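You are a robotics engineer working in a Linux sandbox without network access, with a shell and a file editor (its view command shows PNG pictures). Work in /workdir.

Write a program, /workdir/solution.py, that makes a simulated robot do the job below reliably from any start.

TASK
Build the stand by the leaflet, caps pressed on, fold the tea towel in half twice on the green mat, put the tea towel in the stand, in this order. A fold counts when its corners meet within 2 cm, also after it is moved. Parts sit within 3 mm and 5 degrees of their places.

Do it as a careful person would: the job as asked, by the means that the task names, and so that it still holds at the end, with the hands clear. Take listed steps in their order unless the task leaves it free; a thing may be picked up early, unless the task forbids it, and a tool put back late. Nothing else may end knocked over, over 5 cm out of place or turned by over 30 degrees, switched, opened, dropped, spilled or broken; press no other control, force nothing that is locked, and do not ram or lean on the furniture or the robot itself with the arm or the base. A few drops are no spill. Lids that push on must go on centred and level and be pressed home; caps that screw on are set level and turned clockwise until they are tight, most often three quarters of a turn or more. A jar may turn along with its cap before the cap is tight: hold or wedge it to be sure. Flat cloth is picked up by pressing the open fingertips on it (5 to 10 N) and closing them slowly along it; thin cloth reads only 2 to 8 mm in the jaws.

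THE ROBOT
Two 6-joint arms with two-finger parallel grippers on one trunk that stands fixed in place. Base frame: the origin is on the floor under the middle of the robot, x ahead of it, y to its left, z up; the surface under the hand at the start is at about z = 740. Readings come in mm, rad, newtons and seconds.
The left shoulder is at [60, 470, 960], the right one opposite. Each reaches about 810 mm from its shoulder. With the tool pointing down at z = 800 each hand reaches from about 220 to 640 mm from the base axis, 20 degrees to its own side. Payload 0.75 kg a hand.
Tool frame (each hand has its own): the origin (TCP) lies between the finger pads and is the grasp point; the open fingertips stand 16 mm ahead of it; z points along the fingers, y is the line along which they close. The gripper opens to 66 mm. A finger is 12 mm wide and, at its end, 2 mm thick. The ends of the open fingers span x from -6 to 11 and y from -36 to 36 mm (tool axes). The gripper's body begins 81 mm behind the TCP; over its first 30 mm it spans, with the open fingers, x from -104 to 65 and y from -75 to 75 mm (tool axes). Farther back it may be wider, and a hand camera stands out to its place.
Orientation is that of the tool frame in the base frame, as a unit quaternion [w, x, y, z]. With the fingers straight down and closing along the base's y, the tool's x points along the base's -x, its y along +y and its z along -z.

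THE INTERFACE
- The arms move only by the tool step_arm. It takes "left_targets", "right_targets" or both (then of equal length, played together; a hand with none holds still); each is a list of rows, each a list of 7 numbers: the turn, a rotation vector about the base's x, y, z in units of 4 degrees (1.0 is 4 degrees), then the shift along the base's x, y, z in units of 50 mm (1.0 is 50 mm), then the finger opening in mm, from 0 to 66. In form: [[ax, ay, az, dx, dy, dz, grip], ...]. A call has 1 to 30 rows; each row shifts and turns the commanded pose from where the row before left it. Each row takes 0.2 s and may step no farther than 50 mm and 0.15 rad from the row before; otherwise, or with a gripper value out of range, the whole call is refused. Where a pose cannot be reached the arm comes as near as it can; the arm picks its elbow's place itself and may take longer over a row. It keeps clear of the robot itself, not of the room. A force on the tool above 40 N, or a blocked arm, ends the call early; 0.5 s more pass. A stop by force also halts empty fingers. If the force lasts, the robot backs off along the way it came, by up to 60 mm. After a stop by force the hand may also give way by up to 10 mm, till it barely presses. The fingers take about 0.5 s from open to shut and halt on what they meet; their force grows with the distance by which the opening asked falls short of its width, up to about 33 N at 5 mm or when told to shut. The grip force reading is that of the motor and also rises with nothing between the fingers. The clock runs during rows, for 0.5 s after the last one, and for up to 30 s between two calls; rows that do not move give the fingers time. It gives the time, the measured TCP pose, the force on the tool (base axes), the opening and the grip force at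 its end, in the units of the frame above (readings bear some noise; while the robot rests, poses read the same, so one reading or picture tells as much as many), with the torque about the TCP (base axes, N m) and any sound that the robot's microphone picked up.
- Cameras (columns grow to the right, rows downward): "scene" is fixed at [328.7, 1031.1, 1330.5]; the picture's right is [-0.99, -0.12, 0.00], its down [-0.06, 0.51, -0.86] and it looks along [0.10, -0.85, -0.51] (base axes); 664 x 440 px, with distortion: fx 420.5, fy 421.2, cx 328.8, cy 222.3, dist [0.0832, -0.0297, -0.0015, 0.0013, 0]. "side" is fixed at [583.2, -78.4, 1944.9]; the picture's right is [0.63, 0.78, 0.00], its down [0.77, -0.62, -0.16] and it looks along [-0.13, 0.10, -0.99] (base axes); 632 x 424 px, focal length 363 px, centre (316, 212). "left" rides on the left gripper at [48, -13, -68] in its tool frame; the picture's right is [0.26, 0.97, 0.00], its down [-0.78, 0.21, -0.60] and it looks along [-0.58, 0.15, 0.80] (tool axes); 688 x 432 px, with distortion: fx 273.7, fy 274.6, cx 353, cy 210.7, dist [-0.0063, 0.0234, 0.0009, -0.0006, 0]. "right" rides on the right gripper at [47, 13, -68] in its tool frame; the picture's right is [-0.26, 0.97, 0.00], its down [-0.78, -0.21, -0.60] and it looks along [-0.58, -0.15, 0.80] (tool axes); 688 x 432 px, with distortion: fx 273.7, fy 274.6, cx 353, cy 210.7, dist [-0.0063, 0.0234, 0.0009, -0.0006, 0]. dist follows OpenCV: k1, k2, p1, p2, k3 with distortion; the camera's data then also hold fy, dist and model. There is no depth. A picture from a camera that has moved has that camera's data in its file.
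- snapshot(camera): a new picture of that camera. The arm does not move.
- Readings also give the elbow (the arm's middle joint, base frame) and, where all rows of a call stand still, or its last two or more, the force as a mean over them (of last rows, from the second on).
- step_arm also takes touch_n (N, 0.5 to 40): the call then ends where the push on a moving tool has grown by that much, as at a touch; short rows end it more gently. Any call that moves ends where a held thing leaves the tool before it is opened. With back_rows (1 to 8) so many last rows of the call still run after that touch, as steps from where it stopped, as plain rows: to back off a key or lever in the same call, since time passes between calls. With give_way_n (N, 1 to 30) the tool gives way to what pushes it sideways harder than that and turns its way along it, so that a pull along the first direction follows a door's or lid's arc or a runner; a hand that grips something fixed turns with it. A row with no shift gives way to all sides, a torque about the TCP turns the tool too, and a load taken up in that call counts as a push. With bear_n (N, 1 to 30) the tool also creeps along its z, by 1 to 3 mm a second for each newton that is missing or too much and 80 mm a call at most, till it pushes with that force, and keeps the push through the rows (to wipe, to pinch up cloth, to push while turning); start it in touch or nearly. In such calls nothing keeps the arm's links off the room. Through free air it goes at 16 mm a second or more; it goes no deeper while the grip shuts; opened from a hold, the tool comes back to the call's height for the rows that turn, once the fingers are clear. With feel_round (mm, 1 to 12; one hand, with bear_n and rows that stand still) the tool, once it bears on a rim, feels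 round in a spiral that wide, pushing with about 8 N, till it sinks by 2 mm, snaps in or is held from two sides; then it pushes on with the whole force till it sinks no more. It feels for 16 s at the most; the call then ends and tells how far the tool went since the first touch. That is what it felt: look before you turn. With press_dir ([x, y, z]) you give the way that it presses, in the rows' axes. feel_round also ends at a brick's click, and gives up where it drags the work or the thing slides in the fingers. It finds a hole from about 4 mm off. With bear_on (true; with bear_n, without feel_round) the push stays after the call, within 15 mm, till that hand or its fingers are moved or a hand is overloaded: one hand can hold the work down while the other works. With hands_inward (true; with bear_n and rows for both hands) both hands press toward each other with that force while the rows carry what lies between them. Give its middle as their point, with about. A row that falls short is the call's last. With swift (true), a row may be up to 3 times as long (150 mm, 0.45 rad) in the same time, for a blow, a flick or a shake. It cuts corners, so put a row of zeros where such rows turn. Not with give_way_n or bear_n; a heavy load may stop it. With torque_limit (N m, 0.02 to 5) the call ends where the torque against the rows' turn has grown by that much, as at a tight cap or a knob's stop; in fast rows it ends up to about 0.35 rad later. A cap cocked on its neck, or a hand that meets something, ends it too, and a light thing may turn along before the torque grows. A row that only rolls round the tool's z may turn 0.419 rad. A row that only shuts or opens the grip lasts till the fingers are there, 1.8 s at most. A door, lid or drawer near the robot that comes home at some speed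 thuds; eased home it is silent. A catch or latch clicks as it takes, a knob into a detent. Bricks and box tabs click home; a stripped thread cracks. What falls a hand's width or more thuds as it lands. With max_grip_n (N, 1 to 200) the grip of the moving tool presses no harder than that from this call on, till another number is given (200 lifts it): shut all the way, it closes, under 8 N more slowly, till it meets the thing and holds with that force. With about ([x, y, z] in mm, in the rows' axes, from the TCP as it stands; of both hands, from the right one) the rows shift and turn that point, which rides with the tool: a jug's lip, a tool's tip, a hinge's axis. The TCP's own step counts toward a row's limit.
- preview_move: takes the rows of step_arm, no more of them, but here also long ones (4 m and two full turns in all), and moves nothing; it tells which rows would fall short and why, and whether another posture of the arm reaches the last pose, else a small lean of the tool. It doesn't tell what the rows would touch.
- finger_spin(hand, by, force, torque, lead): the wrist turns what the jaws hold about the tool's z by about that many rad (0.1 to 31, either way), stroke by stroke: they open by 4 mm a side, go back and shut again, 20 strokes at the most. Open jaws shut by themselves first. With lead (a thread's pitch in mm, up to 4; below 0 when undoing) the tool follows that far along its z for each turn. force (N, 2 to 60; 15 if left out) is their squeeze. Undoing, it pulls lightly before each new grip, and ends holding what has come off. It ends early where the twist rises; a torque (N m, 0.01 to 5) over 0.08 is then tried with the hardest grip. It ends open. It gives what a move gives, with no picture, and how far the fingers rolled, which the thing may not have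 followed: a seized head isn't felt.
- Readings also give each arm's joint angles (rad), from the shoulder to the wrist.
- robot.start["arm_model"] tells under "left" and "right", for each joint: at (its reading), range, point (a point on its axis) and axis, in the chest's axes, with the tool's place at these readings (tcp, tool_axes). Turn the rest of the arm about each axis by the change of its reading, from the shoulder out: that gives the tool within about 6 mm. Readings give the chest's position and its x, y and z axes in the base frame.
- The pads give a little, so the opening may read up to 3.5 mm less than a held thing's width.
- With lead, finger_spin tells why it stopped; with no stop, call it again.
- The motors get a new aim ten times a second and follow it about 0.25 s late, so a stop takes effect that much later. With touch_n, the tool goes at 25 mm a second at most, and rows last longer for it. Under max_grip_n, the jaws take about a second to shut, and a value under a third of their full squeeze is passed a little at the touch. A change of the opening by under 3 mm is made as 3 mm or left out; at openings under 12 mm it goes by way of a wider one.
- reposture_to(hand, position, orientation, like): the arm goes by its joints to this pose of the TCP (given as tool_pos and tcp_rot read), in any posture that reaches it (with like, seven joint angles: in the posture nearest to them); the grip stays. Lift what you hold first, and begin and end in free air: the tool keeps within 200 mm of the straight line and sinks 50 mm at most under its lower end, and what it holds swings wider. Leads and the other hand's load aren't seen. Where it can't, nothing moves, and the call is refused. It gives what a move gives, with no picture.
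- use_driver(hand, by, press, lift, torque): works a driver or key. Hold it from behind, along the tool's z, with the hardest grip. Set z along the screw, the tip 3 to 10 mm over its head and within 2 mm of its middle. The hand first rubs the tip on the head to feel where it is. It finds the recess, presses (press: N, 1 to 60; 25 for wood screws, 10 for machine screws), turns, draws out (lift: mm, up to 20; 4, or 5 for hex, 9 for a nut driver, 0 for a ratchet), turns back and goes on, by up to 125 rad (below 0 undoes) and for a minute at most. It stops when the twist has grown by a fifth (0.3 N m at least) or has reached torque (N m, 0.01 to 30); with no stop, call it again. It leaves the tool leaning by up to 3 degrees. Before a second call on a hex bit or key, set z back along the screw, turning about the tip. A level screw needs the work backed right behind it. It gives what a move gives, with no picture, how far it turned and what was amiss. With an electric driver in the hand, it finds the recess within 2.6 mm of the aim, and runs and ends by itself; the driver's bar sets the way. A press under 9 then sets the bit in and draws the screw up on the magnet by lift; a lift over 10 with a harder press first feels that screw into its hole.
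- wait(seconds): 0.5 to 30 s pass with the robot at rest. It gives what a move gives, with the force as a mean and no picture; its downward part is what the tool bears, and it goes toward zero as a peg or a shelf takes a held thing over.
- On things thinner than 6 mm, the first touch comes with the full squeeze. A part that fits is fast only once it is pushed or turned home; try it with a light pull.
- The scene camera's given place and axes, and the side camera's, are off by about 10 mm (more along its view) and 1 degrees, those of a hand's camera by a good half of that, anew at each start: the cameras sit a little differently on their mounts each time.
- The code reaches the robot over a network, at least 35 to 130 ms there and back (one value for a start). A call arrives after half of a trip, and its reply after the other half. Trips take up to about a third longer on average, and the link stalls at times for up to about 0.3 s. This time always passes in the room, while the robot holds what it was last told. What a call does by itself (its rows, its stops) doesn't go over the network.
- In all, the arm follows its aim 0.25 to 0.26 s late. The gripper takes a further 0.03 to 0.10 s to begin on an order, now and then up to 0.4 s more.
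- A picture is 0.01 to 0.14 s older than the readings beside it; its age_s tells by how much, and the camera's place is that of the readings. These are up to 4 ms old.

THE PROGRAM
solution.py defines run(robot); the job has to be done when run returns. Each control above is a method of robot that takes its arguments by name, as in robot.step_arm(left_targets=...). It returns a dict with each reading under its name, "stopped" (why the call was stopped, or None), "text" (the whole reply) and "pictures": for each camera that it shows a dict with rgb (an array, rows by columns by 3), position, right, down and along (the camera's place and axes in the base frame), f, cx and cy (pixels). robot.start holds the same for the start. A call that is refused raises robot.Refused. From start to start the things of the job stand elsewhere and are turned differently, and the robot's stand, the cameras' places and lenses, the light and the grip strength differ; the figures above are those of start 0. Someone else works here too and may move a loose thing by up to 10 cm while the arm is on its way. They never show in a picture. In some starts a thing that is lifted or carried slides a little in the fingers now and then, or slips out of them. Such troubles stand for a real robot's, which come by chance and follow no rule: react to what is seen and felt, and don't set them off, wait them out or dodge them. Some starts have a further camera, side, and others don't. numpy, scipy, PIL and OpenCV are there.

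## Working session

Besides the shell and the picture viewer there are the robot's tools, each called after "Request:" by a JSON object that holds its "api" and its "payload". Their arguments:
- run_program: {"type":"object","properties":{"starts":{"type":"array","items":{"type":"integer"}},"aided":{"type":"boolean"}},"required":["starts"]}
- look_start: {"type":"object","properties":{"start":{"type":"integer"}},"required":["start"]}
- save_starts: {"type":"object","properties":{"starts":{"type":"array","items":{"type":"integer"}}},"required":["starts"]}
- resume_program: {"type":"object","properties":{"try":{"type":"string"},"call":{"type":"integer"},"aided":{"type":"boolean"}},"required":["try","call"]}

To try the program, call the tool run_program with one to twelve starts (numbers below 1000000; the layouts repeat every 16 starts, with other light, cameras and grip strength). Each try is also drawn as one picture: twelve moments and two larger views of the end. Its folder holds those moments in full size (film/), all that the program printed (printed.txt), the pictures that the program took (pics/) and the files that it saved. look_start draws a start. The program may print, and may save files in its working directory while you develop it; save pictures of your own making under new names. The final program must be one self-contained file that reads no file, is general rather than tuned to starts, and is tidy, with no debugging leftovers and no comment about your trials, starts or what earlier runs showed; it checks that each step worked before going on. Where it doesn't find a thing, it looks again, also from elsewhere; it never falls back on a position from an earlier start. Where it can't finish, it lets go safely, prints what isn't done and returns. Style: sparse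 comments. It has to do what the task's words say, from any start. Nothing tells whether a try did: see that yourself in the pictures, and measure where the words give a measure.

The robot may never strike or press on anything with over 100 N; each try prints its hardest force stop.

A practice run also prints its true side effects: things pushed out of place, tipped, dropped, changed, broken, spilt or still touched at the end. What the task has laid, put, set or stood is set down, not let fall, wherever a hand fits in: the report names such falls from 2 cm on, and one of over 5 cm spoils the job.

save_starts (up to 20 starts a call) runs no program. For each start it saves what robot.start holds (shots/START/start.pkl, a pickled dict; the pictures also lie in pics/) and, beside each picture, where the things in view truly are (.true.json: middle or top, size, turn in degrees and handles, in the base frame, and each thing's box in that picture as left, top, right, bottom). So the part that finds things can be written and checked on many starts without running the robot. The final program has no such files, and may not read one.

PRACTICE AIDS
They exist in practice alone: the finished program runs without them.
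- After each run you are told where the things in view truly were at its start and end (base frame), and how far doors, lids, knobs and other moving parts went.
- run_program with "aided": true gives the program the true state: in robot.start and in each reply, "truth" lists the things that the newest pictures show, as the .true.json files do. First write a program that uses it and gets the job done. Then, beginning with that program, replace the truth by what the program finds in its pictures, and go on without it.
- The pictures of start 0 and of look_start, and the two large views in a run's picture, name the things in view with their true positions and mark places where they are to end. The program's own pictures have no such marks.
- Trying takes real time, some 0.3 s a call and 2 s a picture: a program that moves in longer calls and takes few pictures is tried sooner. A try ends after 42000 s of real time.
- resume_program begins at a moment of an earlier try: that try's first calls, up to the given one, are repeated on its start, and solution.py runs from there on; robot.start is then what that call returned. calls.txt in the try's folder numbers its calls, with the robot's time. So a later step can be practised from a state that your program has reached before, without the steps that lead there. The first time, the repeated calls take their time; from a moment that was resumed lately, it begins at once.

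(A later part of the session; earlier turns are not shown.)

```bash
cd /workdir && cat dev/cloth0.py dev/e15.py dev/e16.py dev/e5.py; ls runs; cat shots/0/pics/*side*.true.json | head -c 5000
```

```text
def tip_pose(point, heading, pitch):
    pose = tool_pose(point, heading, pitch)
    return shifted(pose, -pose[:3, :3] @ [8 * np.tanh(pitch * 8), 0, TIP])

def least_pitch(arm, point, heading, margin=0.12):
    for pitch in rad(np.arange(0, 46, 2.5)):
        if arm.margin(tip_pose(point, heading, pitch)) > margin: break
    return pitch

def pinch(rig, arm, spot, heading, inward, w, z=CLOTH, depth=5, share=1.0):
    """spot: where the pinch ends; the outer finger starts w from it, against inward."""
    start = at_height(spot - inward * (w / 2 - 1) * share, z)
    spot = at_height(spot, z)
    pitch = max(least_pitch(arm, start, heading), least_pitch(arm, spot, heading))
    arm.grip = w
    rig.move(arm, tip_pose(start + 70 * UP, heading, pitch), tip_pose(start + 9 * UP, heading, pitch))
    rig.settle(arm, within=2)
    rig.move(arm, tip_pose(start - depth * UP, heading, pitch), speed=30)
    f0 = arm.force
    rig.move_together({arm: [tip_pose(spot - depth * UP, heading, pitch)]}, speed=12, pressing=True, grips={arm: 0})
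    rig.send({arm: [arm.aim] * 2})
    say('PINCH', arm.name, 'pitch', deg(pitch), 'opening', arm.opening, f0, arm.force, (arm.pose - arm.goal)[:3, 3], deg(turn_of(arm.pose @ inverse(arm.goal))))
    return pitch


def lean_pose(arm, point, heading, pitch=0.0, margin=0.15):
    pose = tip_pose(point, heading, pitch)
    axis = toward(arm.natural_heading(point) - np.pi / 2)
    for a in rad(np.arange(0, 50, 2.5)):
        out = frame(point, spin(axis * a)) @ shifted(pose, -np.asarray(point))
        if arm.margin(out) > margin: break
    return out

def fold1(rig, xe=510, cy=-10):
    w, iu, iv, depth = 48, 16, 10, 6
    g, pit = {}, {}
    for arm, ci in ((rig.left, 3), (rig.right, 2)):
        c = peek(rig, 'start', ('scene',))
        u = unit(at_height(c[ci] - c[3 - ci], 0)); v = np.cross(UP, u); inward = -arm.side * v
        g[arm] = at_height(c[ci] - iu * u + (iv + w) * inward, CLOTH)
        pit[arm] = pinch(rig, arm, g[arm], bearing(u), inward, w, depth=depth)
        rig.move(arm, tip_pose(g[arm] + 12 * UP, bearing(u), pit[arm]), speed=60)
    span = norm(g[rig.left] - g[rig.right])
    L = 280 - iu
    def both(*pts):
        return {a: [tip_pose([x, cy + a.side * span / 2, CLOTH + h], 0, rad(p)) for x, h, p in pts] for a in rig.arms}
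    rig.move_together({a: [shifted(a.goal, [-40, 0, 120])] + both((xe + 30, L, 35))[a] for a in rig.arms}, speed=120)
    for k in range(8):
        span += 8
        rig.move_together(both((xe + 30, L, 35)))
        got = rig.left.pose[1, 3] - rig.right.pose[1, 3]
        if span - got > 4: break
    span = got; say('span', span)
    rig.move_together(both((xe, L - 70, 30), (xe - 100, 145, 20), (xe - 180, 140, 10)), speed=80); peek(rig, 'half', ('scene',))
    rig.move_together(both((xe - 130, 90, 12), (xe - 90, 50, 12)), speed=80)
    def at(out, h, back=0): return {a: [tip_pose(mid - back * u + a.side * v * (span / 2 + out) + h * UP, bearing(u), pit[a])] for a in rig.arms}
    for h, back in ((30, 20), (10, 3)):
        c = peek(rig, 'near', ('scene',))
        for a in rig.arms: rig.shoot(a, 'near')
        u = np.cross(unit(at_height(c[0] - c[1], 0)), UP); v = np.cross(UP, u); mid = at_height((c[0] + c[1]) / 2 - (iu - 6) * u, CLOTH)
        rig.move_together(at(0, h, back), speed=60)
    rig.move_together(at(0, -2), speed=30)
    rig.move_together(at(27, -2), speed=20, grips={a: w for a in rig.arms}, pressing=True)
    rig.move_together({a: [shifted(raised(a.pose, 15), 0), raised(a.goal, 130)] for a in rig.arms}, speed=80)
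    for a in rig.arms: rig.shoot(a, 'fold1')
    rig.move_together({a: [rest_pose(a)] for a in rig.arms})
    c = peek(rig, 'fold1', ('scene',)); say('GAPS', c[3] - c[0], c[2] - c[1])
    return c


def scoop(rig, arm, edge, heading, inward, w, outside, step, depth, pitch=0):
    """edge: a point on the stack's edge."""
    spot = at_height(edge + inward * (w - outside), CLOTH + step - 1)
    def pose(opening, dz):
        tilt = spin(np.cross(inward, UP) * np.arctan2(step, w))
        T = tip_pose(spot + dz * UP, heading, pitch)
        T = frame(spot + dz * UP, tilt) @ shifted(T, -(spot + dz * UP))
        return shifted(T, -(tilt @ inward) * opening / 2)
    arm.grip = w
    rig.move(arm, pose(w, 70), pose(w, 9)); rig.settle(arm, within=2)
    rig.move(arm, pose(w, -depth), speed=30); f0 = arm.force
    rig.shoot(arm, 'scoop')
    rig.follow({arm: [pose(0, -depth)]}, speed=12, pressing=True, grips={arm: 0})
    rig.send({arm: [arm.aim] * 2})
    rig.shoot(arm, 'scoop')
    say('SCOOP', arm.opening, f0, arm.force, (arm.pose - arm.goal)[:3, 3])
    return at_height(apply(arm.pose, [0, 0, TIP]), CLOTH)


def top_view(rig, arm, p, tag):
    rig.move(arm, lean_pose(arm, at_height(p, 900) + [-60, 0, 0], 0, rad(-10))); rig.shoot(arm, tag)

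def run(robot):
    import os
    V = int(os.getcwd().split('start')[-1]) // 16
    try:
        rig = Rig(robot); load_cal(rig, '006_start0')
        for arm in rig.arms: rig.resync(arm, rest_pose(arm))
        c = fold1(rig, 530, 30)
        arm = rig.left
        rig.move(rig.right, tool_pose([260, -520, 1000], 0))
        w, outside, step, depth, across, hr, lean = [(48, 6, 2, 8, 66, 22, 0), (60, 6, 2, 7, 66, 22, 0), (48, 6, 2, 8, 80, 22, 0), (54, 6, 2, 7, 66, 35, 40)][V]
        a, b = at_height((c[0] + c[3]) / 2, CLOTH), at_height((c[1] + c[2]) / 2, CLOTH)
        v = unit(b - a); u = np.cross(UP, v)
        g = scoop(rig, arm, a - across * u - 5 * u, bearing(u), v, w, outside, step, depth)
        end = b - across * u - v * (w - outside - 12)
        def path(*pts):
            out = []
            for t, h, r in pts:
                p = g + (end - g) * t + h * UP
                T = tip_pose(p, bearing(u), 0); T = frame(p, spin(u * rad(r * lean))) @ shifted(T, -p)
                axis = toward(arm.natural_heading(p) - np.pi / 2)
                for k in range(30):
                    if arm.margin(T) > 0.12: break
                    T = frame(p, spin(axis * rad(2))) @ shifted(T, -p)
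                out.append(T)
            return out
        rig.move(arm, *path((0.02, 25, 0.2), (0.25, 115, 1), (0.5, 165, 1)), speed=80); peek(rig, 'up', ('scene',)); say(arm.opening)
        rig.move(arm, *path((0.75, 115, 1), (0.9, 60, 1)), speed=80); peek(rig, 'near', ('scene',)); rig.shoot(arm, 'scoop')
        rig.move(arm, *path((1, hr, 1)), speed=60); peek(rig, 'over', ('scene',)); rig.shoot(arm, 'scoop')
        rig.send({arm: [arm.aim] * 4}, grips={arm: 30}); rig.shoot(arm, 'scoop')
        rig.move(arm, raised(arm.goal, 60), speed=60)
        top_view(rig, arm, b + [-70, 90, 0], 'top')
        rig.move(arm, rest_pose(arm))
        c = peek(rig, 'fold2', ('scene',))
    except Exception:
        say(traceback.format_exc())
def run(robot):
    V = run_number() % 3
    try:
        rig = resumed(robot, 0, '006_start0')
        arm = rig.right
        rig.resync(rig.left, rest_pose(rig.left)); rig.resync(arm, tool_pose([260, -520, 1000], 0))
        rig.move(rig.left, tool_pose([150, 700, 1000], 1.0))
        c = peek(rig, 'fold2', ('scene',))
        X, Y = np.eye(3)[:2]
        edge, inward, heading, w, L, pitch = [([331, -42, 741], X, np.pi / 2, 58, 140, 0), ([398, 58, 741], -Y, 0.1, 58, 200, rad(15)), ([400, -143, 741], Y, 0, 66, 200, 0)][V]
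        say('V', V)
        g = scoop(rig, arm, np.array(edge, float), heading, inward, w, 6, 4, 7, pitch)
        hem = w - 12; L -= hem
        def P(p, h, hd=heading): return lean_pose(arm, at_height(p, CLOTH + h), hd)
        rig.move(arm, P(g, 20), P(g + inward * L * 0.4, L * 0.7), P(g + inward * L * 0.6, L + 50), speed=80); say(arm.opening); peek(rig, 'up', ('scene',)); rig.shoot(arm, 'scoop')
        turn = [-np.pi / 2, 0, 0][V]; hd = heading + turn; d = rz(turn) @ inward
        centre = np.array([430, -60, 0.]); far = centre + d * (L + hem) / 2
        rig.move(arm, P(far + 15 * d, L + 50, hd), speed=80); rig.send({arm: [arm.aim] * 4}); peek(rig, 'hang', ('scene',))
        rig.move(arm, P(far, L + 10, hd), P(far - d * L * 0.5, L * 0.6, hd), P(far - d * L * 0.85, L * 0.25, hd), P(far - d * L, 10, hd), speed=60); peek(rig, 'laid', ('scene',))
        rig.follow({arm: [P(far - d * (L + w / 2), 10, hd)]}, speed=25, grips={arm: w}); rig.shoot(arm, 'scoop')
        rig.move(arm, raised(arm.goal, 60), speed=60)
        rig.move(arm, lean_pose(arm, at_height(centre, 930) + [-20, 0, 0], 0, rad(10))); rig.shoot(arm, 'scoop')
        rig.move(arm, rest_pose(arm))
        c = peek(rig, 'end', ('scene',))
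    except Exception:
        say(traceback.format_exc())
def rest_pose(arm):
    return tool_pose(arm.shoulder + [260, 0, 40], 0)

def run(robot):
    try:
        rig = Rig(robot); centre = np.array([430, 0, CLOTH]); S = []
        for arm in rig.arms: rig.resync(arm, rest_pose(arm))
        for arm in rig.arms:
            for pose in calibration_poses(arm, centre):
                rig.move(arm, pose); S.append(rig.shoot(arm, 'cal'))
            rig.move(arm, rest_pose(arm))
        calibrate(rig.arms, S, centre)
        rng = np.random.default_rng(0)
        for arm in rig.arms:
            for k in range(7):
                p = arm.shoulder + rng.uniform(280, 540) * toward(-arm.side * rng.uniform(-0.3, 0.7)); p[2] = rng.uniform(850, 930)
                rig.move(arm, tool_pose(p, rng.uniform(-1, 1)))
                say('move', (arm.goal - arm.pose)[:3, 3], deg(turn_of(arm.goal @ inverse(arm.pose))))
                rig.settle(arm, within=0.7)
                rig.shoot(arm, 'test')
                rig.move(arm, raised(arm.goal, -15), speed=30)
                say('down', (arm.goal - arm.pose)[:3, 3], deg(turn_of(arm.goal @ inverse(arm.pose))))
            rig.move(arm, rest_pose(arm))
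    except Exception:
        say(traceback.format_exc())
002_start0
003_start0
004_start0
004_start16
005_start0
006_start0
006_start2
006_start3
007_start0
008_start0
008_start16
008_start32
008_start48
008_start64
008_start80
009_start0
009_start16
009_start32
009_start48
010_start0
011_start0
011_start16
011_start32
012_start0
012_start16
012_start32
012_start48
013_start0
013_start16
013_start32
013_start48
014_start0
015_start0
016_start0
017_start0
018_start0
018_start16
018_start32
018_start48
019_start32
020_start32
021_start32
{"time_s": 0.0, "things": [{"name": "stand", "centre": [499.0, -344.0, 779.0], "size": [226.0, 286.0, 79.0], "yaw": -98.0, "tilt": 0, "foot_top_z": [740.0, 819.0], "box": [180, 251, 287, 368]}, {"name": "long slat", "centre": [328.0, 432.0, 754.0], "size": [280.0, 18.0, 11.0], "yaw": -87.0, "tilt": 0, "foot_top_z": [749.0, 760.0], "box": [352, 97, 413, 152]}, {"name": "long slat", "centre": [371.0, 435.0, 754.0], "size": [280.0, 18.0, 11.0], "yaw": -87.0, "tilt": 0, "foot_top_z": [749.0, 760.0], "box": [360, 105, 422, 160]}, {"name": "long slat", "centre": [414.0, 437.0, 754.0], "size": [280.0, 18.0, 11.0], "yaw": -87.0, "tilt": 0, "foot_top_z": [749.0, 760.0], "box": [369, 114, 431, 169]}, {"name": "long slat", "centre": [457.0, 440.0, 754.0], "size": [280.0, 18.0, 11.0], "yaw": -87.0, "tilt": 0, "foot_top_z": [749.0, 760.0], "box": [378, 122, 439, 178]}, {"name": "short slat", "centre": [497.0, 482.0, 754.0], "size": [220.0, 18.0, 11.0], "yaw": -87.0, "tilt": 0, "foot_top_z": [749.0, 760.0], "box": [401, 129, 450, 174]}, {"name": "short slat", "centre": [540.0, 484.0, 754.0], "size": [220.0, 18.0, 11.0], "yaw": -87.0, "tilt": 0, "foot_top_z": [749.0, 760.0], "box": [410, 137, 459, 183]}, {"name": "short slat", "centre": [583.0, 486.0, 754.0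], "size": [220.0, 18.0, 11.0], "yaw": -87.0, "tilt": 0, "foot_top_z": [749.0, 760.0], "box": [419, 146, 468, 192]}, {"name": "short slat", "centre": [628.0, 520.0, 754.0], "size": [220.0, 18.0, 11.0], "yaw": 86.0, "tilt": 0, "foot_top_z": [749.0, 760.0], "box": [432, 153, 487, 193]}, {"name": "price board", "centre": [499.0, -344.0, 778.0], "size": [220.0, 18.0, 53.0], "yaw": -98.0, "tilt": 0, "foot_top_z": [752.0, 805.0], "box": [202, 287, 265, 329]}, {"name": "dowel cap", "centre": [514.0, 295.0, 758.0], "size": [24.0, 24.0, 19.0], "yaw": -160.0, "tilt": 0, "foot_top_z": [749.0, 768.0], "box": [385, 184, 392, 192]}, {"name": "dowel cap", "centre": [628.0, 310.0, 758.0], "size": [24.0, 24.0, 19.0], "yaw": -46.0, "tilt": 0, "foot_top_z": [749.0, 768.0], "box": [410, 207, 418, 215]}, {"name": "tea towel", "centre": [433.0, 32.0, 741.0], "corners": [[262.0, -134.0, 733.0], [532.0, -190.0, 741.0], [599.0, 205.0, 741.0], [327.0, 261.0, 741.0]], "top_z": 742.0, "own_corners": [[327.0, 261.0, 741.0], [262.0, -134.0, 733.0], [532.0, -190.0, 741.0], [599.0, 205.0, 741.0]], "lies_open": 1.0, "box": [243, 161, 384, 285]}, {"name": "green mat", "top": [485.0, 30.0, 740.0], "size": [480.0, 340.0], "yaw": -90.0}, {"name": "stand", "top": [499.0, -344.0, 752.0], "size": [180.0, 240.0], "yaw": -98.0}]}
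```

Request:
{"api": "look_start", "payload": {"start": 0}}

```text
clock: 0.0
left_tool_pos: [323.1, 142.9, 1042.7]
left_tcp_rot: [-0.007, 0.002, 1.0, 0.009]
left_contact_force: [0.2, -0.5, 0.1]
left_moment: [0.01, -0.01, 0.03]
left_grip_width: 65.9
left_grasp_force: 0.0
left_joint angles: [0.894, 0.222, 0.0, 1.339, 0.002, 1.604, 0.888]
left_elbow: [138.0, 373.0, 1239.1]
right_tool_pos: [275.0, -89.0, 1069.3]
right_tcp_rot: [-0.005, -0.002, 1.0, -0.009]
right_contact_force: [0.0, 0.6, -0.3]
right_moment: [0.02, 0.05, 0.03]
right_grip_width: 65.9
right_grasp_force: 0.1
right_joint angles: [1.058, 0.297, 0.0, 1.143, 0.0, 1.724, 1.052]
right_elbow: [131.1, -344.0, 1230.0]
chest position: [0.1, 0.1, 960.1]
chest axes: [[1.0, 0.0, 0.0], [0.0, 1.0, 0.0], [0.0, 0.0, 1.0]]
pictures: runs/022_start0/pics/000_scene.png, runs/022_start0/pics/000_right.png, runs/022_start0/pics/000_left.png, runs/022_start0/pics/000_side.png
```

View /workdir/start0/pics/000_scene.png

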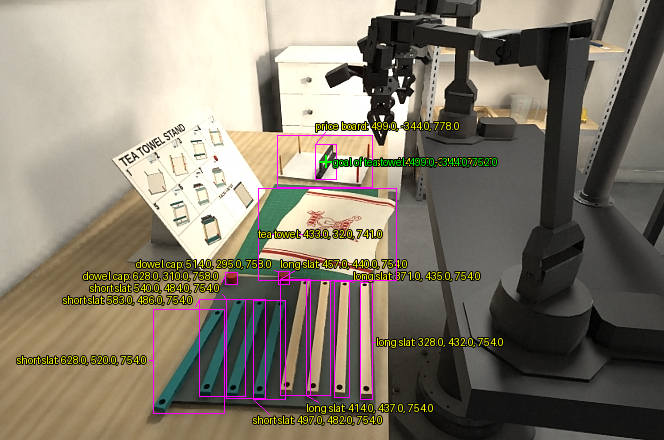

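View /workdir/start0/pics/000_side.png

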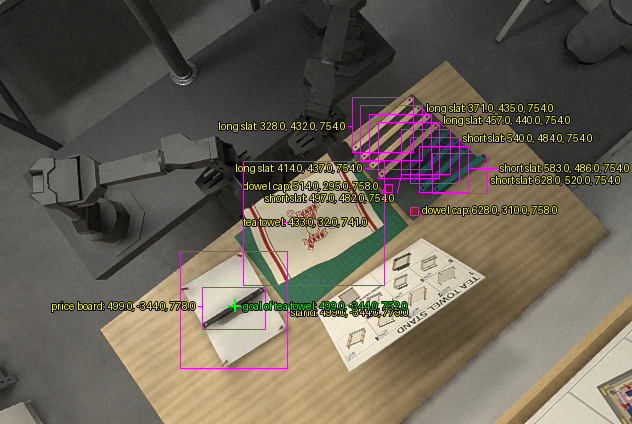

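```bash
cd /workdir
cd dev && python3 - <<'E'
from lib import *
for s in range(16):
    T=truth_things(s)
    names=set(t['name'] for t in T)
    st=[t for t in T if t['name']=='stand' and 'centre' in t][0]
    tw=[t for t in T if t['name']=='tea towel'][0]
    mat=[t for t in T if t['name']=='green mat'][0]
    print(s,st['centre'][:2],st['yaw'],'towel',tw['centre'][:2],'mat',mat['top'][:2],[n for n in names if n not in('stand','tea towel','green mat','long slat','short slat','dowel cap','price board')])
    print('    ',[(t['name'][0],*map(int,t['centre']),int(t['yaw']),t['tilt']) for t in T if 'slat' in t['name'] or 'cap' in t['name']])
E
```

```text
0 [499.0, -344.0] -98.0 towel [433.0, 32.0] mat [485.0, 30.0] []
     [('l', 328, 432, 754, -87, 0), ('l', 371, 435, 754, -87, 0), ('l', 414, 437, 754, -87, 0), ('l', 457, 440, 754, -87, 0), ('s', 497, 482, 754, -87, 0), ('s', 540, 484, 754, -87, 0), ('s', 583, 486, 754, -87, 0), ('s', 628, 520, 754, 86, 0), ('d', 514, 295, 758, -160, 0), ('d', 628, 310, 758, -46, 0)]
1 [416.0, -447.0] -88.0 towel [420.0, -58.0] mat [435.0, -70.0] []
     [('l', 296, 313, 755, -88, 0), ('l', 339, 314, 755, -88, 0), ('l', 381, 316, 755, -88, 0), ('l', 424, 317, 755, -88, 0), ('s', 466, 358, 755, -88, 0), ('s', 746, 321, 745, 77, 0), ('s', 554, 219, 755, -89, 0), ('s', 638, 433, 745, -80, 0), ('d', 470, 206, 759, -132, 0), ('d', 596, 245, 759, -10, 0)]
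2 [503.0, -452.0] -92.0 towel [490.0, -91.0] mat [485.0, -70.0] ['slat board']
     [('l', 317, 219, 754, 80, 0), ('l', 376, 346, 754, -91, 0), ('l', 419, 346, 754, -91, 0), ('l', 462, 345, 754, -91, 0), ('s', 505, 384, 754, -91, 0), ('s', 548, 384, 754, -91, 0), ('s', 628, 419, 754, -96, 0), ('s', 716, 313, 745, 92, 0), ('d', 547, 194, 758, 164, 0), ('d', 609, 207, 758, 115, 0), ('s', 483, 345, 744, -91, 0)]
3 [405.0, -316.0] -94.0 towel [377.0, 69.0] mat [435.0, 30.0] ['slat board']
     [('l', 285, 445, 754, -90, 0), ('l', 328, 445, 754, -90, 0), ('l', 371, 445, 754, -90, 0), ('l', 413, 445, 754, -90, 0), ('s', 456, 485, 754, -90, 0), ('s', 499, 485, 754, -90, 0), ('s', 542, 485, 754, -90, 0), ('s', 621, 513, 751, -103, 10), ('d', 459, 288, 758, 162, 0), ('d', 674, 352, 749, -136, 0), ('s', 435, 445, 744, -90, 0)]
4 [430.0, -313.0] -94.0 towel [420.0, 69.0] mat [435.0, 30.0] ['slat board']
     [('l', 283, 462, 754, -87, 0), ('l', 326, 464, 754, -87, 0), ('l', 368, 467, 754, -87, 0), ('l', 411, 469, 754, -87, 0), ('s', 452, 511, 754, -87, 0), ('s', 494, 514, 754, -87, 0), ('s', 537, 516, 754, -87, 0), ('s', 580, 518, 754, -87, 0), ('d', 518, 356, 758, 86, 0), ('d', 741, 383, 749, -113, 0), ('s', 433, 470, 744, -87, 0)]
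5 [500.0, -488.0] -97.0 towel [446.0, -78.0] mat [485.0, -120.0] ['slat board']
     [('l', 338, 315, 754, -89, 0), ('l', 380, 316, 754, -89, 0), ('l', 423, 316, 754, -89, 0), ('l', 466, 317, 754, -89, 0), ('s', 508, 357, 754, -89, 0), ('s', 551, 358, 754, -89, 0), ('s', 594, 358, 754, -89, 0), ('s', 723, 323, 751, 159, 3), ('d', 534, 192, 758, -89, 0), ('d', 708, 175, 749, 138, 0), ('s', 488, 317, 744, -89, 0)]
6 [431.0, -323.0] -76.0 towel [361.0, 25.0] mat [435.0, 30.0] []
     [('l', 296, 456, 754, -89, 0), ('l', 339, 457, 754, -89, 0), ('l', 382, 378, 754, 90, 0), ('l', 424, 458, 754, -89, 0), ('s', 467, 499, 754, -89, 0), ('s', 513, 545, 754, 90, 0), ('s', 552, 500, 754, -89, 0), ('s', 674, 524, 745, 80, 0), ('d', 503, 283, 751, 13, 83), ('d', 606, 349, 758, -93, 0)]
7 [449.0, -460.0] -70.0 towel [411.0, -118.0] mat [435.0, -120.0] ['slat board']
     [('l', 282, 308, 754, -89, 0), ('l', 325, 309, 754, -89, 0), ('l', 368, 309, 754, -89, 0), ('l', 411, 310, 754, -89, 0), ('s', 453, 350, 754, -89, 0), ('s', 496, 351, 754, -89, 0), ('s', 539, 351, 754, -89, 0), ('s', 745, 324, 745, -96, 0), ('d', 508, 181, 758, -2, 0), ('d', 688, 157, 749, 123, 0), ('s', 432, 310, 744, -89, 0)]
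8 [429.0, -386.0] -69.0 towel [408.0, -51.0] mat [435.0, -20.0] ['slat board']
     [('l', 285, 395, 754, -90, 0), ('l', 328, 395, 754, -90, 0), ('l', 731, 380, 745, 57, 0), ('l', 413, 395, 754, -90, 0), ('s', 456, 435, 754, -90, 0), ('s', 500, 463, 754, -95, 0), ('s', 542, 435, 754, -90, 0), ('s', 585, 435, 754, -90, 0), ('d', 480, 270, 758, -90, 0), ('d', 523, 274, 758, 10, 0), ('s', 435, 395, 744, -90, 0)]
9 [501.0, -383.0] -77.0 towel [525.0, -4.0] mat [485.0, -20.0] ['slat board']
     [('l', 338, 394, 754, -93, 0), ('l', 381, 392, 754, -93, 0), ('l', 423, 390, 754, -93, 0), ('l', 466, 388, 754, -93, 0), ('s', 511, 426, 754, -93, 0), ('s', 754, 363, 745, 103, 0), ('s', 596, 421, 754, -93, 0), ('s', 639, 419, 754, -93, 0), ('d', 548, 357, 758, 177, 0), ('d', 642, 241, 758, -170, 0), ('s', 488, 387, 744, -93, 0)]
10 [441.0, -409.0] -89.0 towel [415.0, -22.0] mat [435.0, -20.0] ['slat board']
     [('l', 285, 395, 754, -90, 0), ('l', 328, 395, 754, -90, 0), ('l', 371, 395, 754, -90, 0), ('l', 413, 395, 754, -90, 0), ('s', 456, 435, 754, -90, 0), ('s', 499, 435, 754, -90, 0), ('s', 630, 238, 753, -7, 4), ('s', 728, 476, 745, -80, 0), ('d', 480, 270, 758, -90, 0), ('d', 655, 333, 749, 128, 0), ('s', 435, 395, 744, -90, 0)]
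11 [446.0, -311.0] -92.0 towel [456.0, 2.0] mat [435.0, 30.0] ['slat board']
     [('l', 307, 431, 754, -80, 0), ('l', 349, 439, 754, -80, 0), ('l', 391, 447, 754, -80, 0), ('l', 433, 455, 754, -80, 0), ('s', 468, 502, 754, -80, 0), ('s', 510, 510, 754, -80, 0), ('s', 552, 517, 754, -80, 0), ('s', 639, 470, 751, -72, 13), ('d', 578, 361, 758, 63, 0), ('d', 614, 301, 749, -111, 0), ('s', 454, 459, 744, -80, 0)]
12 [481.0, -457.0] -79.0 towel [481.0, -37.0] mat [485.0, -70.0] ['slat board']
     [('l', 315, 302, 745, 96, 0), ('l', 391, 348, 754, -82, 0), ('l', 434, 354, 754, -82, 0), ('l', 476, 360, 754, -82, 0), ('s', 513, 406, 754, -82, 0), ('s', 555, 412, 754, -82, 0), ('s', 597, 418, 754, -82, 0), ('s', 680, 393, 751, -69, 10), ('d', 575, 238, 758, -51, 0), ('d', 651, 239, 758, 46, 0), ('s', 497, 363, 744, -82, 0)]
13 [410.0, -343.0] -89.0 towel [412.0, -16.0] mat [435.0, 30.0] ['slat board']
     [('l', 281, 477, 754, -93, 0), ('l', 324, 475, 754, -93, 0), ('l', 367, 472, 754, -93, 0), ('l', 409, 470, 754, -93, 0), ('s', 746, 437, 745, 68, 0), ('s', 497, 506, 754, -93, 0), ('s', 539, 504, 754, -93, 0), ('s', 582, 502, 754, -93, 0), ('d', 452, 323, 758, -36, 0), ('d', 568, 324, 758, 119, 0), ('s', 431, 469, 744, -93, 0)]
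14 [426.0, -362.0] -79.0 towel [418.0, 38.0] mat [435.0, -20.0] ['slat board']
     [('l', 308, 405, 755, -89, 0), ('l', 351, 406, 754, -90, 0), ('l', 394, 351, 754, -89, 0), ('l', 436, 406, 754, -90, 0), ('s', 479, 447, 754, -90, 0), ('s', 521, 447, 754, -90, 0), ('s', 564, 448, 754, -90, 0), ('s', 603, 493, 754, -91, 0), ('d', 503, 300, 758, 128, 0), ('d', 581, 303, 758, -156, 0), ('s', 458, 407, 744, -90, 0)]
15 [499.0, -368.0] -113.0 towel [481.0, -11.0] mat [485.0, 30.0] []
     [('l', 344, 441, 754, -88, 0), ('l', 387, 443, 754, -88, 0), ('l', 429, 444, 754, -88, 0), ('l', 472, 445, 754, -88, 0), ('s', 514, 486, 754, -88, 0), ('s', 557, 487, 754, -88, 0), ('s', 604, 345, 754, -86, 0), ('s', 642, 490, 754, -88, 0), ('d', 540, 296, 758, -163, 0), ('d', 734, 379, 749, -129, 0)]
```

```bash
cd /workdir && cat > dev/e17.py <<'E'
def truth(rig, name):
    seen = {}
    for cam in ('scene', 'side'):
        try: r = rig.robot.snapshot(camera=cam); rig.calls += 1
        except Exception: continue
        for t in r['truth']:
            if t['name'] == name and 'centre' in t: seen[tuple(t['centre'])] = t
    return list(seen.values())

def lean_for(arm, pose, margin=0.12):
    p = pose[:3, 3]
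    axis = toward(arm.natural_heading(p) - np.pi / 2)
    for a in rad(np.arange(0, 50, 2.5)):
        out = frame(p, spin(axis * a) @ pose[:3, :3])
        if arm.margin(out) > margin: break
    return out

def view(rig, arm, target, heading, height, slant, tag):
    """camera sees target at slant degrees ahead of tool z"""
    T = tool_pose(target, heading, 0)
    for pitch in rad(np.arange(0, 40, 2.5)):
        T = tool_pose(target, heading, pitch)
        sight = T[:3, :3] @ ry(-rad(slant)) @ UP
        P = shifted(T, -height * sight - T[:3, :3] @ arm.mount[:3, 3])
        if arm.margin(P) > 0.12: break
    rig.move(arm, P); return rig.shoot(arm, tag)

def run(robot):
    try:
        rig = Rig(robot); centre = np.array([430, 0, CLOTH]); S = []; L, R = rig.arms
        for arm in rig.arms: rig.resync(arm, rest_pose(arm))
        for arm in rig.arms:
            for pose in calibration_poses(arm, centre):
                rig.move(arm, pose); S.append(rig.shoot(arm, 'cal'))
            rig.move(arm, rest_pose(arm))
        calibrate(rig.arms, S, centre)
        for p, hd, pitch in (([370, 400, 1010], 0, -10), ([560, 380, 1000], 0, -5)):
            rig.move(L, tool_pose(p, hd, rad(pitch))); rig.shoot(L, 'survey')
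        for p, hd, pitch in (([400, -400, 1010], 0, -10),):
            rig.move(R, tool_pose(p, hd, rad(pitch))); rig.shoot(R, 'survey')
        longs, shorts, caps = truth(rig, 'long slat'), truth(rig, 'short slat'), truth(rig, 'dowel cap')
        st = truth(rig, 'stand')[0]; bd = truth(rig, 'price board')[0]
        keep('things', longs, shorts, caps, st, bd)
        for t in caps: view(rig, L, np.array(t['centre']), L.natural_heading(np.array(t['centre'])), 130, 12, 'cap')
        for t in (max(longs, key=lambda t: t['centre'][0]), max(shorts, key=lambda t: t['centre'][0])):
            view(rig, L, np.array(t['centre']), wrap(rad(t['yaw']) + np.pi / 2, np.pi), 200, 10, 'slat')
        # board
        c = np.array(st['centre']); yaw = rad(st['yaw']); ahead = yaw + np.pi / 2; St = frame(at_height(c, 752), rz(ahead))
        view(rig, R, at_height(c, 780), ahead, 260, 15, 'stand')
        view(rig, R, at_height(c, 780), ahead + np.pi / 2, 260, 10, 'stand')
        view(rig, R, apply(St, [130, 100, 67]), ahead, 110, 10, 'dowel')
        view(rig, R, apply(St, [-130, 100, 60]), ahead, 110, 10, 'dowel')
        R.grip = 30; hd = ahead + np.pi / 2
        G = tool_pose(at_height(c, 805 - 22 + TIP), hd)
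        rig.move(R, raised(G, 70), raised(G, 30)); rig.settle(R); rig.move(R, G, speed=40); rig.shoot(R, 'boardpre')
        rig.jaws(R, 0); say('board', R.opening)
        rig.move(R, raised(G, 100), speed=100); rig.shoot(R, 'boardheld')
        P = tool_pose([500, -110, G[2, 3] - 11], np.pi / 2)
        rig.move(R, raised(P, 110), raised(P, 15)); rig.move(R, P, speed=30); rig.jaws(R, 30); rig.move(R, raised(P, 80))
        view(rig, R, P[:3, 3], 0, 220, 10, 'boardparked')
        rig.move(R, rest_pose(R))
        for kind, t in (('long', sorted(longs, key=lambda t: t['centre'][0])[1]), ('short', sorted(shorts, key=lambda t: t['centre'][0])[0])):
            hd = wrap(rad(t['yaw']), np.pi); hd = hd if hd < 0 else hd - np.pi
            G = tool_pose(np.array(t['centre']) + [0, 0, -3 + TIP], hd); L.grip = 38
            rig.move(L, raised(G, 120), raised(G, 25)); rig.settle(L); rig.shoot(L, 'pre'); rig.move(L, G, speed=40)
            rig.jaws(L, 0); say(kind, L.opening); rig.move(L, raised(G, 90), speed=100); rig.shoot(L, 'held')
            P = tool_pose([360, 0, 742 + 2.5 + TIP], -np.pi / 2)
            rig.move(L, raised(P, 100), raised(P, 15)); rig.move(L, P, speed=30); rig.jaws(L, 34); rig.move(L, raised(P, 80), rest_pose(L))
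            view(rig, R, np.array([360, 0, 752.]), 0, 200, 10, 'towelslat')
            view(rig, R, np.array([360, 0, 752.]), 0.3, 170, 25, 'towelslat')
            t = min(truth(rig, kind + ' slat'), key=lambda t: abs(t['centre'][1])); say(t)
            hd = wrap(rad(t['yaw']), np.pi); hd = hd if hd > 0 else hd + np.pi
            G = tool_pose(at_height(t['centre'], 742 + 2.5 + TIP), hd); R.grip = 34
            rig.move(R, raised(G, 80), raised(G, 25)); rig.settle(R); rig.shoot(R, 'pre'); rig.move(R, G, speed=40)
            rig.jaws(R, 0); say(kind, R.opening); rig.move(R, raised(G, 110), speed=100); rig.shoot(R, 'held')
            mid, hd = (apply(St, [0, 100, 0]), ahead) if kind == 'long' else (apply(St, [130, 0, 0]), ahead + np.pi / 2)
            H = tool_pose(at_height(mid, 819 + 15 + TIP), hd)
            rig.move(R, raised(H, 30)); rig.shoot(R, 'hover')
            rig.move(R, H); rig.shoot(R, 'hover')
            rig.move(R, shifted(H, rz(hd) @ [0, -40, 0])); rig.shoot(R, 'hover')
            rig.move(R, shifted(H, rz(hd) @ [-100, -30, 10])); rig.shoot(R, 'hover')
            P = tool_pose([420 if kind == 'long' else 290, -100, 742 + 2.5 + TIP], np.pi / 2)
            rig.move(R, raised(P, 130), raised(P, 15)); rig.move(R, P, speed=30); rig.jaws(R, 34); rig.move(R, raised(P, 100), rest_pose(R))
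    except Exception:
        say(traceback.format_exc())
E
python3 dev/build.py dev/devtools.py dev/e17.py
```

```text
(no output)
```

Request:
{"api": "run_program", "payload": {"starts": [0,6,8,11,5,15], "aided": true}}

```text
start 0: the program ran to its end; ended at 235 s after 163 calls; force stops 0; side effects: stand slat4 is still touched; picture: runs/023_start0/film.png
truly, at the start (base frame, mm): stand middle [499.0, -344.0, 779.0], turned -98.0 degrees; long slat middle [328.0, 432.0, 754.0], turned -87.0 degrees; long slat middle [371.0, 435.0, 754.0], turned -87.0 degrees; long slat middle [414.0, 437.0, 754.0], turned -87.0 degrees; long slat middle [457.0, 440.0, 754.0], turned -87.0 degrees; short slat middle [497.0, 482.0, 754.0], turned -87.0 degrees; short slat middle [540.0, 484.0, 754.0], turned -87.0 degrees; short slat middle [583.0, 486.0, 754.0], turned -87.0 degrees; short slat middle [628.0, 520.0, 754.0], turned 86.0 degrees; price board middle [499.0, -344.0, 778.0], turned -98.0 degrees; dowel cap middle [514.0, 295.0, 758.0], turned -160.0 degrees; dowel cap middle [628.0, 310.0, 758.0], turned -46.0 degrees; tea towel middle [433.0, 32.0, 741.0], its own corners [[327.0, 261.0, 741.0], [262.0, -134.0, 733.0], [532.0, -190.0, 741.0], [599.0, 205.0, 741.0]], 100% lying open; green mat top [485.0, 30.0, 740.0], turned -90.0 degrees; stand top [499.0, -344.0, 752.0], turned -98.0 degrees
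truly, at the end (base frame, mm): stand middle [499.0, -344.0, 779.0], turned -98.0 degrees; long slat middle [328.0, 432.0, 754.0], turned -87.0 degrees; long slat middle [416.0, -98.0, 752.0], turned -89.0 degrees; long slat middle [414.0, 437.0, 754.0], turned -87.0 degrees; long slat middle [457.0, 440.0, 754.0], turned -87.0 degrees; short slat middle [626.0, -357.0, 836.0], turned -98.0 degrees; short slat middle [540.0, 484.0, 754.0], turned -87.0 degrees; short slat middle [583.0, 486.0, 754.0], turned -87.0 degrees; short slat middle [628.0, 520.0, 754.0], turned 86.0 degrees; price board middle [495.0, -107.0, 768.0], turned -89.0 degrees; dowel cap middle [514.0, 295.0, 758.0], turned -160.0 degrees; dowel cap middle [628.0, 310.0, 758.0], turned -46.0 degrees; tea towel middle [433.0, 32.0, 741.0], its own corners [[327.0, 261.0, 741.0], [263.0, -131.0, 734.0], [533.0, -190.0, 741.0], [599.0, 204.0, 741.0]], 100% lying open; green mat top [485.0, 30.0, 740.0], turned -90.0 degrees; stand top [499.0, -344.0, 752.0], turned -98.0 degrees; slat board middle [478.0, 441.0, 744.0], turned -87.0 degrees

start 6: the program ran to its end; ended at 241 s after 170 calls; force stops 0; side effects: none; picture: runs/023_start6/film.png
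truly, at the start (base frame, mm): stand middle [431.0, -323.0, 779.0], turned -76.0 degrees; long slat middle [296.0, 456.0, 754.0], turned -89.0 degrees; long slat middle [339.0, 457.0, 754.0], turned -89.0 degrees; long slat middle [382.0, 378.0, 754.0], turned 90.0 degrees; long slat middle [424.0, 458.0, 754.0], turned -89.0 degrees; short slat middle [467.0, 499.0, 754.0], turned -89.0 degrees; short slat middle [513.0, 545.0, 754.0], turned 90.0 degrees; short slat middle [552.0, 500.0, 754.0], turned -89.0 degrees; short slat middle [674.0, 524.0, 745.0], turned 80.0 degrees; price board middle [431.0, -323.0, 778.0], turned -76.0 degrees; dowel cap middle [503.0, 283.0, 751.0], turned 13.0 degrees; dowel cap middle [606.0, 349.0, 758.0], turned -93.0 degrees; tea towel middle [361.0, 25.0, 740.0], its own corners [[247.0, 251.0, 741.0], [213.0, -147.0, 708.0], [467.0, -194.0, 741.0], [520.0, 204.0, 741.0]], 100% lying open; green mat top [435.0, 30.0, 740.0], turned -90.0 degrees; stand top [431.0, -323.0, 752.0], turned -76.0 degrees
truly, at the end (base frame, mm): stand middle [431.0, -323.0, 779.0], turned -76.0 degrees; long slat middle [296.0, 456.0, 754.0], turned -89.0 degrees; long slat middle [422.0, -97.0, 753.0], turned -89.0 degrees; long slat middle [382.0, 378.0, 754.0], turned 90.0 degrees; long slat middle [424.0, 458.0, 754.0], turned -89.0 degrees; short slat middle [292.0, -103.0, 747.0], turned -89.0 degrees; short slat middle [513.0, 545.0, 754.0], turned 90.0 degrees; short slat middle [552.0, 500.0, 754.0], turned -89.0 degrees; short slat middle [674.0, 524.0, 745.0], turned 80.0 degrees; price board middle [497.0, -110.0, 774.0], turned -87.0 degrees; dowel cap middle [503.0, 283.0, 751.0], turned 13.0 degrees; dowel cap middle [606.0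, 349.0, 758.0], turned -93.0 degrees; tea towel middle [358.0, 24.0, 740.0], its own corners [[247.0, 251.0, 741.0], [215.0, -146.0, 706.0], [465.0, -191.0, 741.0], [519.0, 198.0, 741.0]], 100% lying open; green mat top [435.0, 30.0, 740.0], turned -90.0 degrees; stand top [431.0, -323.0, 752.0], turned -76.0 degrees; slat board middle [446.0, 459.0, 744.0], turned -89.0 degrees

start 8: the program ran to its end; ended at 209 s after 148 calls; force stops 0; side effects: none; picture: runs/023_start8/film.png
truly, at the start (base frame, mm): stand middle [429.0, -386.0, 779.0], turned -69.0 degrees; long slat middle [285.0, 395.0, 754.0], turned -90.0 degrees; long slat middle [328.0, 395.0, 754.0], turned -90.0 degrees; long slat middle [731.0, 380.0, 745.0], turned 57.0 degrees; long slat middle [413.0, 395.0, 754.0], turned -90.0 degrees; short slat middle [456.0, 435.0, 754.0], turned -90.0 degrees; short slat middle [500.0, 463.0, 754.0], turned -95.0 degrees; short slat middle [542.0, 435.0, 754.0], turned -90.0 degrees; short slat middle [585.0, 435.0, 754.0], turned -90.0 degrees; price board middle [429.0, -386.0, 778.0], turned -69.0 degrees; dowel cap middle [480.0, 270.0, 758.0], turned -90.0 degrees; dowel cap middle [523.0, 274.0, 758.0], turned 10.0 degrees; tea towel middle [408.0, -51.0, 741.0], its own corners [[208.0, 103.0, 737.0], [332.0, -279.0, 741.0], [599.0, -202.0, 741.0], [474.0, 179.0, 741.0]], 100% lying open; green mat top [435.0, -20.0, 740.0], turned -90.0 degrees; stand top [429.0, -386.0, 752.0], turned -69.0 degrees; slat board middle [435.0, 395.0, 744.0], turned -90.0 degrees
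truly, at the end (base frame, mm): stand middle [429.0, -386.0, 779.0], turned -69.0 degrees; long slat middle [288.0, 396.0, 758.0], turned -89.0 degrees; long slat middle [409.0, -98.0, 750.0], turned -89.0 degrees; long slat middle [731.0, 380.0, 745.0], turned 57.0 degrees; long slat middle [428.0, 395.0, 758.0], turned -90.0 degrees; short slat middle [457.0, 435.0, 754.0], turned -91.0 degrees; short slat middle [500.0, 463.0, 754.0], turned -95.0 degrees; short slat middle [542.0, 435.0, 754.0], turned -90.0 degrees; short slat middle [585.0, 435.0, 754.0], turned -90.0 degrees; price board middle [488.0, -113.0, 768.0], turned -89.0 degrees; dowel cap middle [480.0, 270.0, 758.0], turned -90.0 degrees; dowel cap middle [523.0, 274.0, 758.0], turned 10.0 degrees; tea towel middle [411.0, -52.0, 741.0], its own corners [[212.0, 93.0, 741.0], [333.0, -273.0, 741.0], [599.0, -203.0, 741.0], [474.0, 179.0, 741.0]], 100% lying open; green mat top [435.0, -20.0, 740.0], turned -90.0 degrees; stand top [429.0, -386.0, 752.0], turned -69.0 degrees; slat board middle [435.0, 395.0, 744.0], turned -90.0 degrees

start 11: the program ran to its end; ended at 254 s after 176 calls; force stops 0; side effects: none; picture: runs/023_start11/film.png
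truly, at the start (base frame, mm): stand middle [446.0, -311.0, 779.0], turned -92.0 degrees; long slat middle [307.0, 431.0, 754.0], turned -80.0 degrees; long slat middle [349.0, 439.0, 754.0], turned -80.0 degrees; long slat middle [391.0, 447.0, 754.0], turned -80.0 degrees; long slat middle [433.0, 455.0, 754.0], turned -80.0 degrees; short slat middle [468.0, 502.0, 754.0], turned -80.0 degrees; short slat middle [510.0, 510.0, 754.0], turned -80.0 degrees; short slat middle [552.0, 517.0, 754.0], turned -80.0 degrees; short slat middle [639.0, 470.0, 751.0], turned -72.0 degrees; price board middle [446.0, -311.0, 778.0], turned -92.0 degrees; dowel cap middle [578.0, 361.0, 758.0], turned 63.0 degrees; dowel cap middle [614.0, 301.0, 749.0], turned -111.0 degrees; tea towel middle [456.0, 2.0, 741.0], its own corners [[274.0, 176.0, 741.0], [357.0, -210.0, 762.0], [629.0, -169.0, 741.0], [547.0, 223.0, 741.0]], 100% lying open; green mat top [435.0, 30.0, 740.0], turned -90.0 degrees; stand top [446.0, -311.0, 752.0], turned -92.0 degrees; slat board middle [454.0, 459.0, 744.0], turned -80.0 degrees
truly, at the end (base frame, mm): stand middle [446.0, -311.0, 779.0], turned -92.0 degrees; long slat middle [307.0, 431.0, 754.0], turned -80.0 degrees; long slat middle [424.0, -96.0, 755.0], turned -90.0 degrees; long slat middle [391.0, 447.0, 754.0], turned -80.0 degrees; long slat middle [433.0, 455.0, 754.0], turned -80.0 degrees; short slat middle [291.0, -98.0, 745.0], turned -90.0 degrees; short slat middle [510.0, 510.0, 754.0], turned -80.0 degrees; short slat middle [552.0, 517.0, 754.0], turned -80.0 degrees; short slat middle [639.0, 470.0, 751.0], turned -72.0 degrees; price board middle [501.0, -107.0, 774.0], turned -89.0 degrees; dowel cap middle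 [578.0, 361.0, 758.0], turned 63.0 degrees; dowel cap middle [614.0, 301.0, 749.0], turned -111.0 degrees; tea towel middle [461.0, 7.0, 743.0], its own corners [[273.0, 141.0, 741.0], [489.0, -74.0, 744.0], [633.0, -76.0, 742.0], [546.0, 188.0, 741.0]], 69% lying open; green mat top [435.0, 30.0, 740.0], turned -90.0 degrees; stand top [446.0, -311.0, 752.0], turned -92.0 degrees; slat board middle [454.0, 459.0, 744.0], turned -80.0 degrees

start 5: the program ran to its end; ended at 84 s after 62 calls; force stops 0; side effects: none; picture: runs/023_start5/film.png
truly, at the start (base frame, mm): stand middle [500.0, -488.0, 779.0], turned -97.0 degrees; long slat middle [338.0, 315.0, 754.0], turned -89.0 degrees; long slat middle [380.0, 316.0, 754.0], turned -89.0 degrees; long slat middle [423.0, 316.0, 754.0], turned -89.0 degrees; long slat middle [466.0, 317.0, 754.0], turned -89.0 degrees; short slat middle [508.0, 357.0, 754.0], turned -89.0 degrees; short slat middle [551.0, 358.0, 754.0], turned -89.0 degrees; short slat middle [594.0, 358.0, 754.0], turned -89.0 degrees; short slat middle [723.0, 323.0, 751.0], turned 159.0 degrees; price board middle [500.0, -488.0, 778.0], turned -97.0 degrees; dowel cap middle [534.0, 192.0, 758.0], turned -89.0 degrees; dowel cap middle [708.0, 175.0, 749.0], turned 138.0 degrees; tea towel middle [446.0, -78.0, 741.0], its own corners [[371.0, 160.0, 753.0], [257.0, -220.0, 727.0], [515.0, -311.0, 741.0], [633.0, 72.0, 741.0]], 100% lying open; green mat top [485.0, -120.0, 740.0], turned -90.0 degrees; stand top [500.0, -488.0, 752.0], turned -97.0 degrees; slat board middle [488.0, 317.0, 744.0], turned -89.0 degrees
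truly, at the end (base frame, mm): stand middle [500.0, -488.0, 779.0], turned -97.0 degrees; long slat middle [338.0, 315.0, 754.0], turned -89.0 degrees; long slat middle [380.0, 316.0, 754.0], turned -89.0 degrees; long slat middle [423.0, 316.0, 754.0], turned -89.0 degrees; long slat middle [466.0, 317.0, 754.0], turned -89.0 degrees; short slat middle [508.0, 357.0, 754.0], turned -89.0 degrees; short slat middle [551.0, 358.0, 754.0], turned -89.0 degrees; short slat middle [594.0, 358.0, 754.0], turned -89.0 degrees; short slat middle [723.0, 323.0, 751.0], turned 159.0 degrees; price board middle [500.0, -488.0, 778.0], turned -97.0 degrees; dowel cap middle [534.0, 192.0, 758.0], turned -89.0 degrees; dowel cap middle [708.0, 175.0, 749.0], turned 138.0 degrees; tea towel middle [446.0, -78.0, 741.0], its own corners [[371.0, 160.0, 753.0], [257.0, -220.0, 727.0], [515.0, -311.0, 741.0], [633.0, 72.0, 741.0]], 100% lying open; green mat top [485.0, -120.0, 740.0], turned -90.0 degrees; stand top [500.0, -488.0, 752.0], turned -97.0 degrees; slat board middle [488.0, 317.0, 744.0], turned -89.0 degrees

start 15: the program ran to its end; ended at 238 s after 167 calls; force stops 0; side effects: stand slat4 is still touched; picture: runs/023_start15/film.png
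truly, at the start (base frame, mm): stand middle [499.0, -368.0, 779.0], turned -113.0 degrees; long slat middle [344.0, 441.0, 754.0], turned -88.0 degrees; long slat middle [387.0, 443.0, 754.0], turned -88.0 degrees; long slat middle [429.0, 444.0, 754.0], turned -88.0 degrees; long slat middle [472.0, 445.0, 754.0], turned -88.0 degrees; short slat middle [514.0, 486.0, 754.0], turned -88.0 degrees; short slat middle [557.0, 487.0, 754.0], turned -88.0 degrees; short slat middle [604.0, 345.0, 754.0], turned -86.0 degrees; short slat middle [642.0, 490.0, 754.0], turned -88.0 degrees; price board middle [499.0, -368.0, 778.0], turned -113.0 degrees; dowel cap middle [540.0, 296.0, 758.0], turned -163.0 degrees; dowel cap middle [734.0, 379.0, 749.0], turned -129.0 degrees; tea towel middle [481.0, -11.0, 741.0], its own corners [[366.0, 214.0, 741.0], [316.0, -185.0, 741.0], [590.0, -229.0, 741.0], [640.0, 169.0, 741.0]], 100% lying open; green mat top [485.0, 30.0, 740.0], turned -90.0 degrees; stand top [499.0, -368.0, 752.0], turned -113.0 degrees
truly, at the end (base frame, mm): stand middle [499.0, -368.0, 779.0], turned -113.0 degrees; long slat middle [344.0, 441.0, 754.0], turned -88.0 degrees; long slat middle [434.0, -98.0, 776.0], turned -97.0 degrees; long slat middle [429.0, 444.0, 754.0], turned -88.0 degrees; long slat middle [472.0, 445.0, 754.0], turned -88.0 degrees; short slat middle [618.0, -420.0, 835.0], turned -113.0 degrees; short slat middle [557.0, 487.0, 754.0], turned -88.0 degrees; short slat middle [604.0, 345.0, 754.0], turned -86.0 degrees; short slat middle [642.0, 490.0, 754.0], turned -88.0 degrees; price board middle [497.0, -107.0, 768.0], turned -90.0 degrees; dowel cap middle [540.0, 296.0, 758.0], turned -163.0 degrees; dowel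 cap middle [734.0, 379.0, 749.0], turned -129.0 degrees; tea towel middle [482.0, -10.0, 741.0], its own corners [[366.0, 213.0, 741.0], [318.0, -178.0, 741.0], [589.0, -229.0, 741.0], [640.0, 169.0, 741.0]], 100% lying open; green mat top [485.0, 30.0, 740.0], turned -90.0 degrees; stand top [499.0, -368.0, 752.0], turned -113.0 degrees; slat board middle [494.0, 446.0, 744.0], turned -88.0 degrees
```

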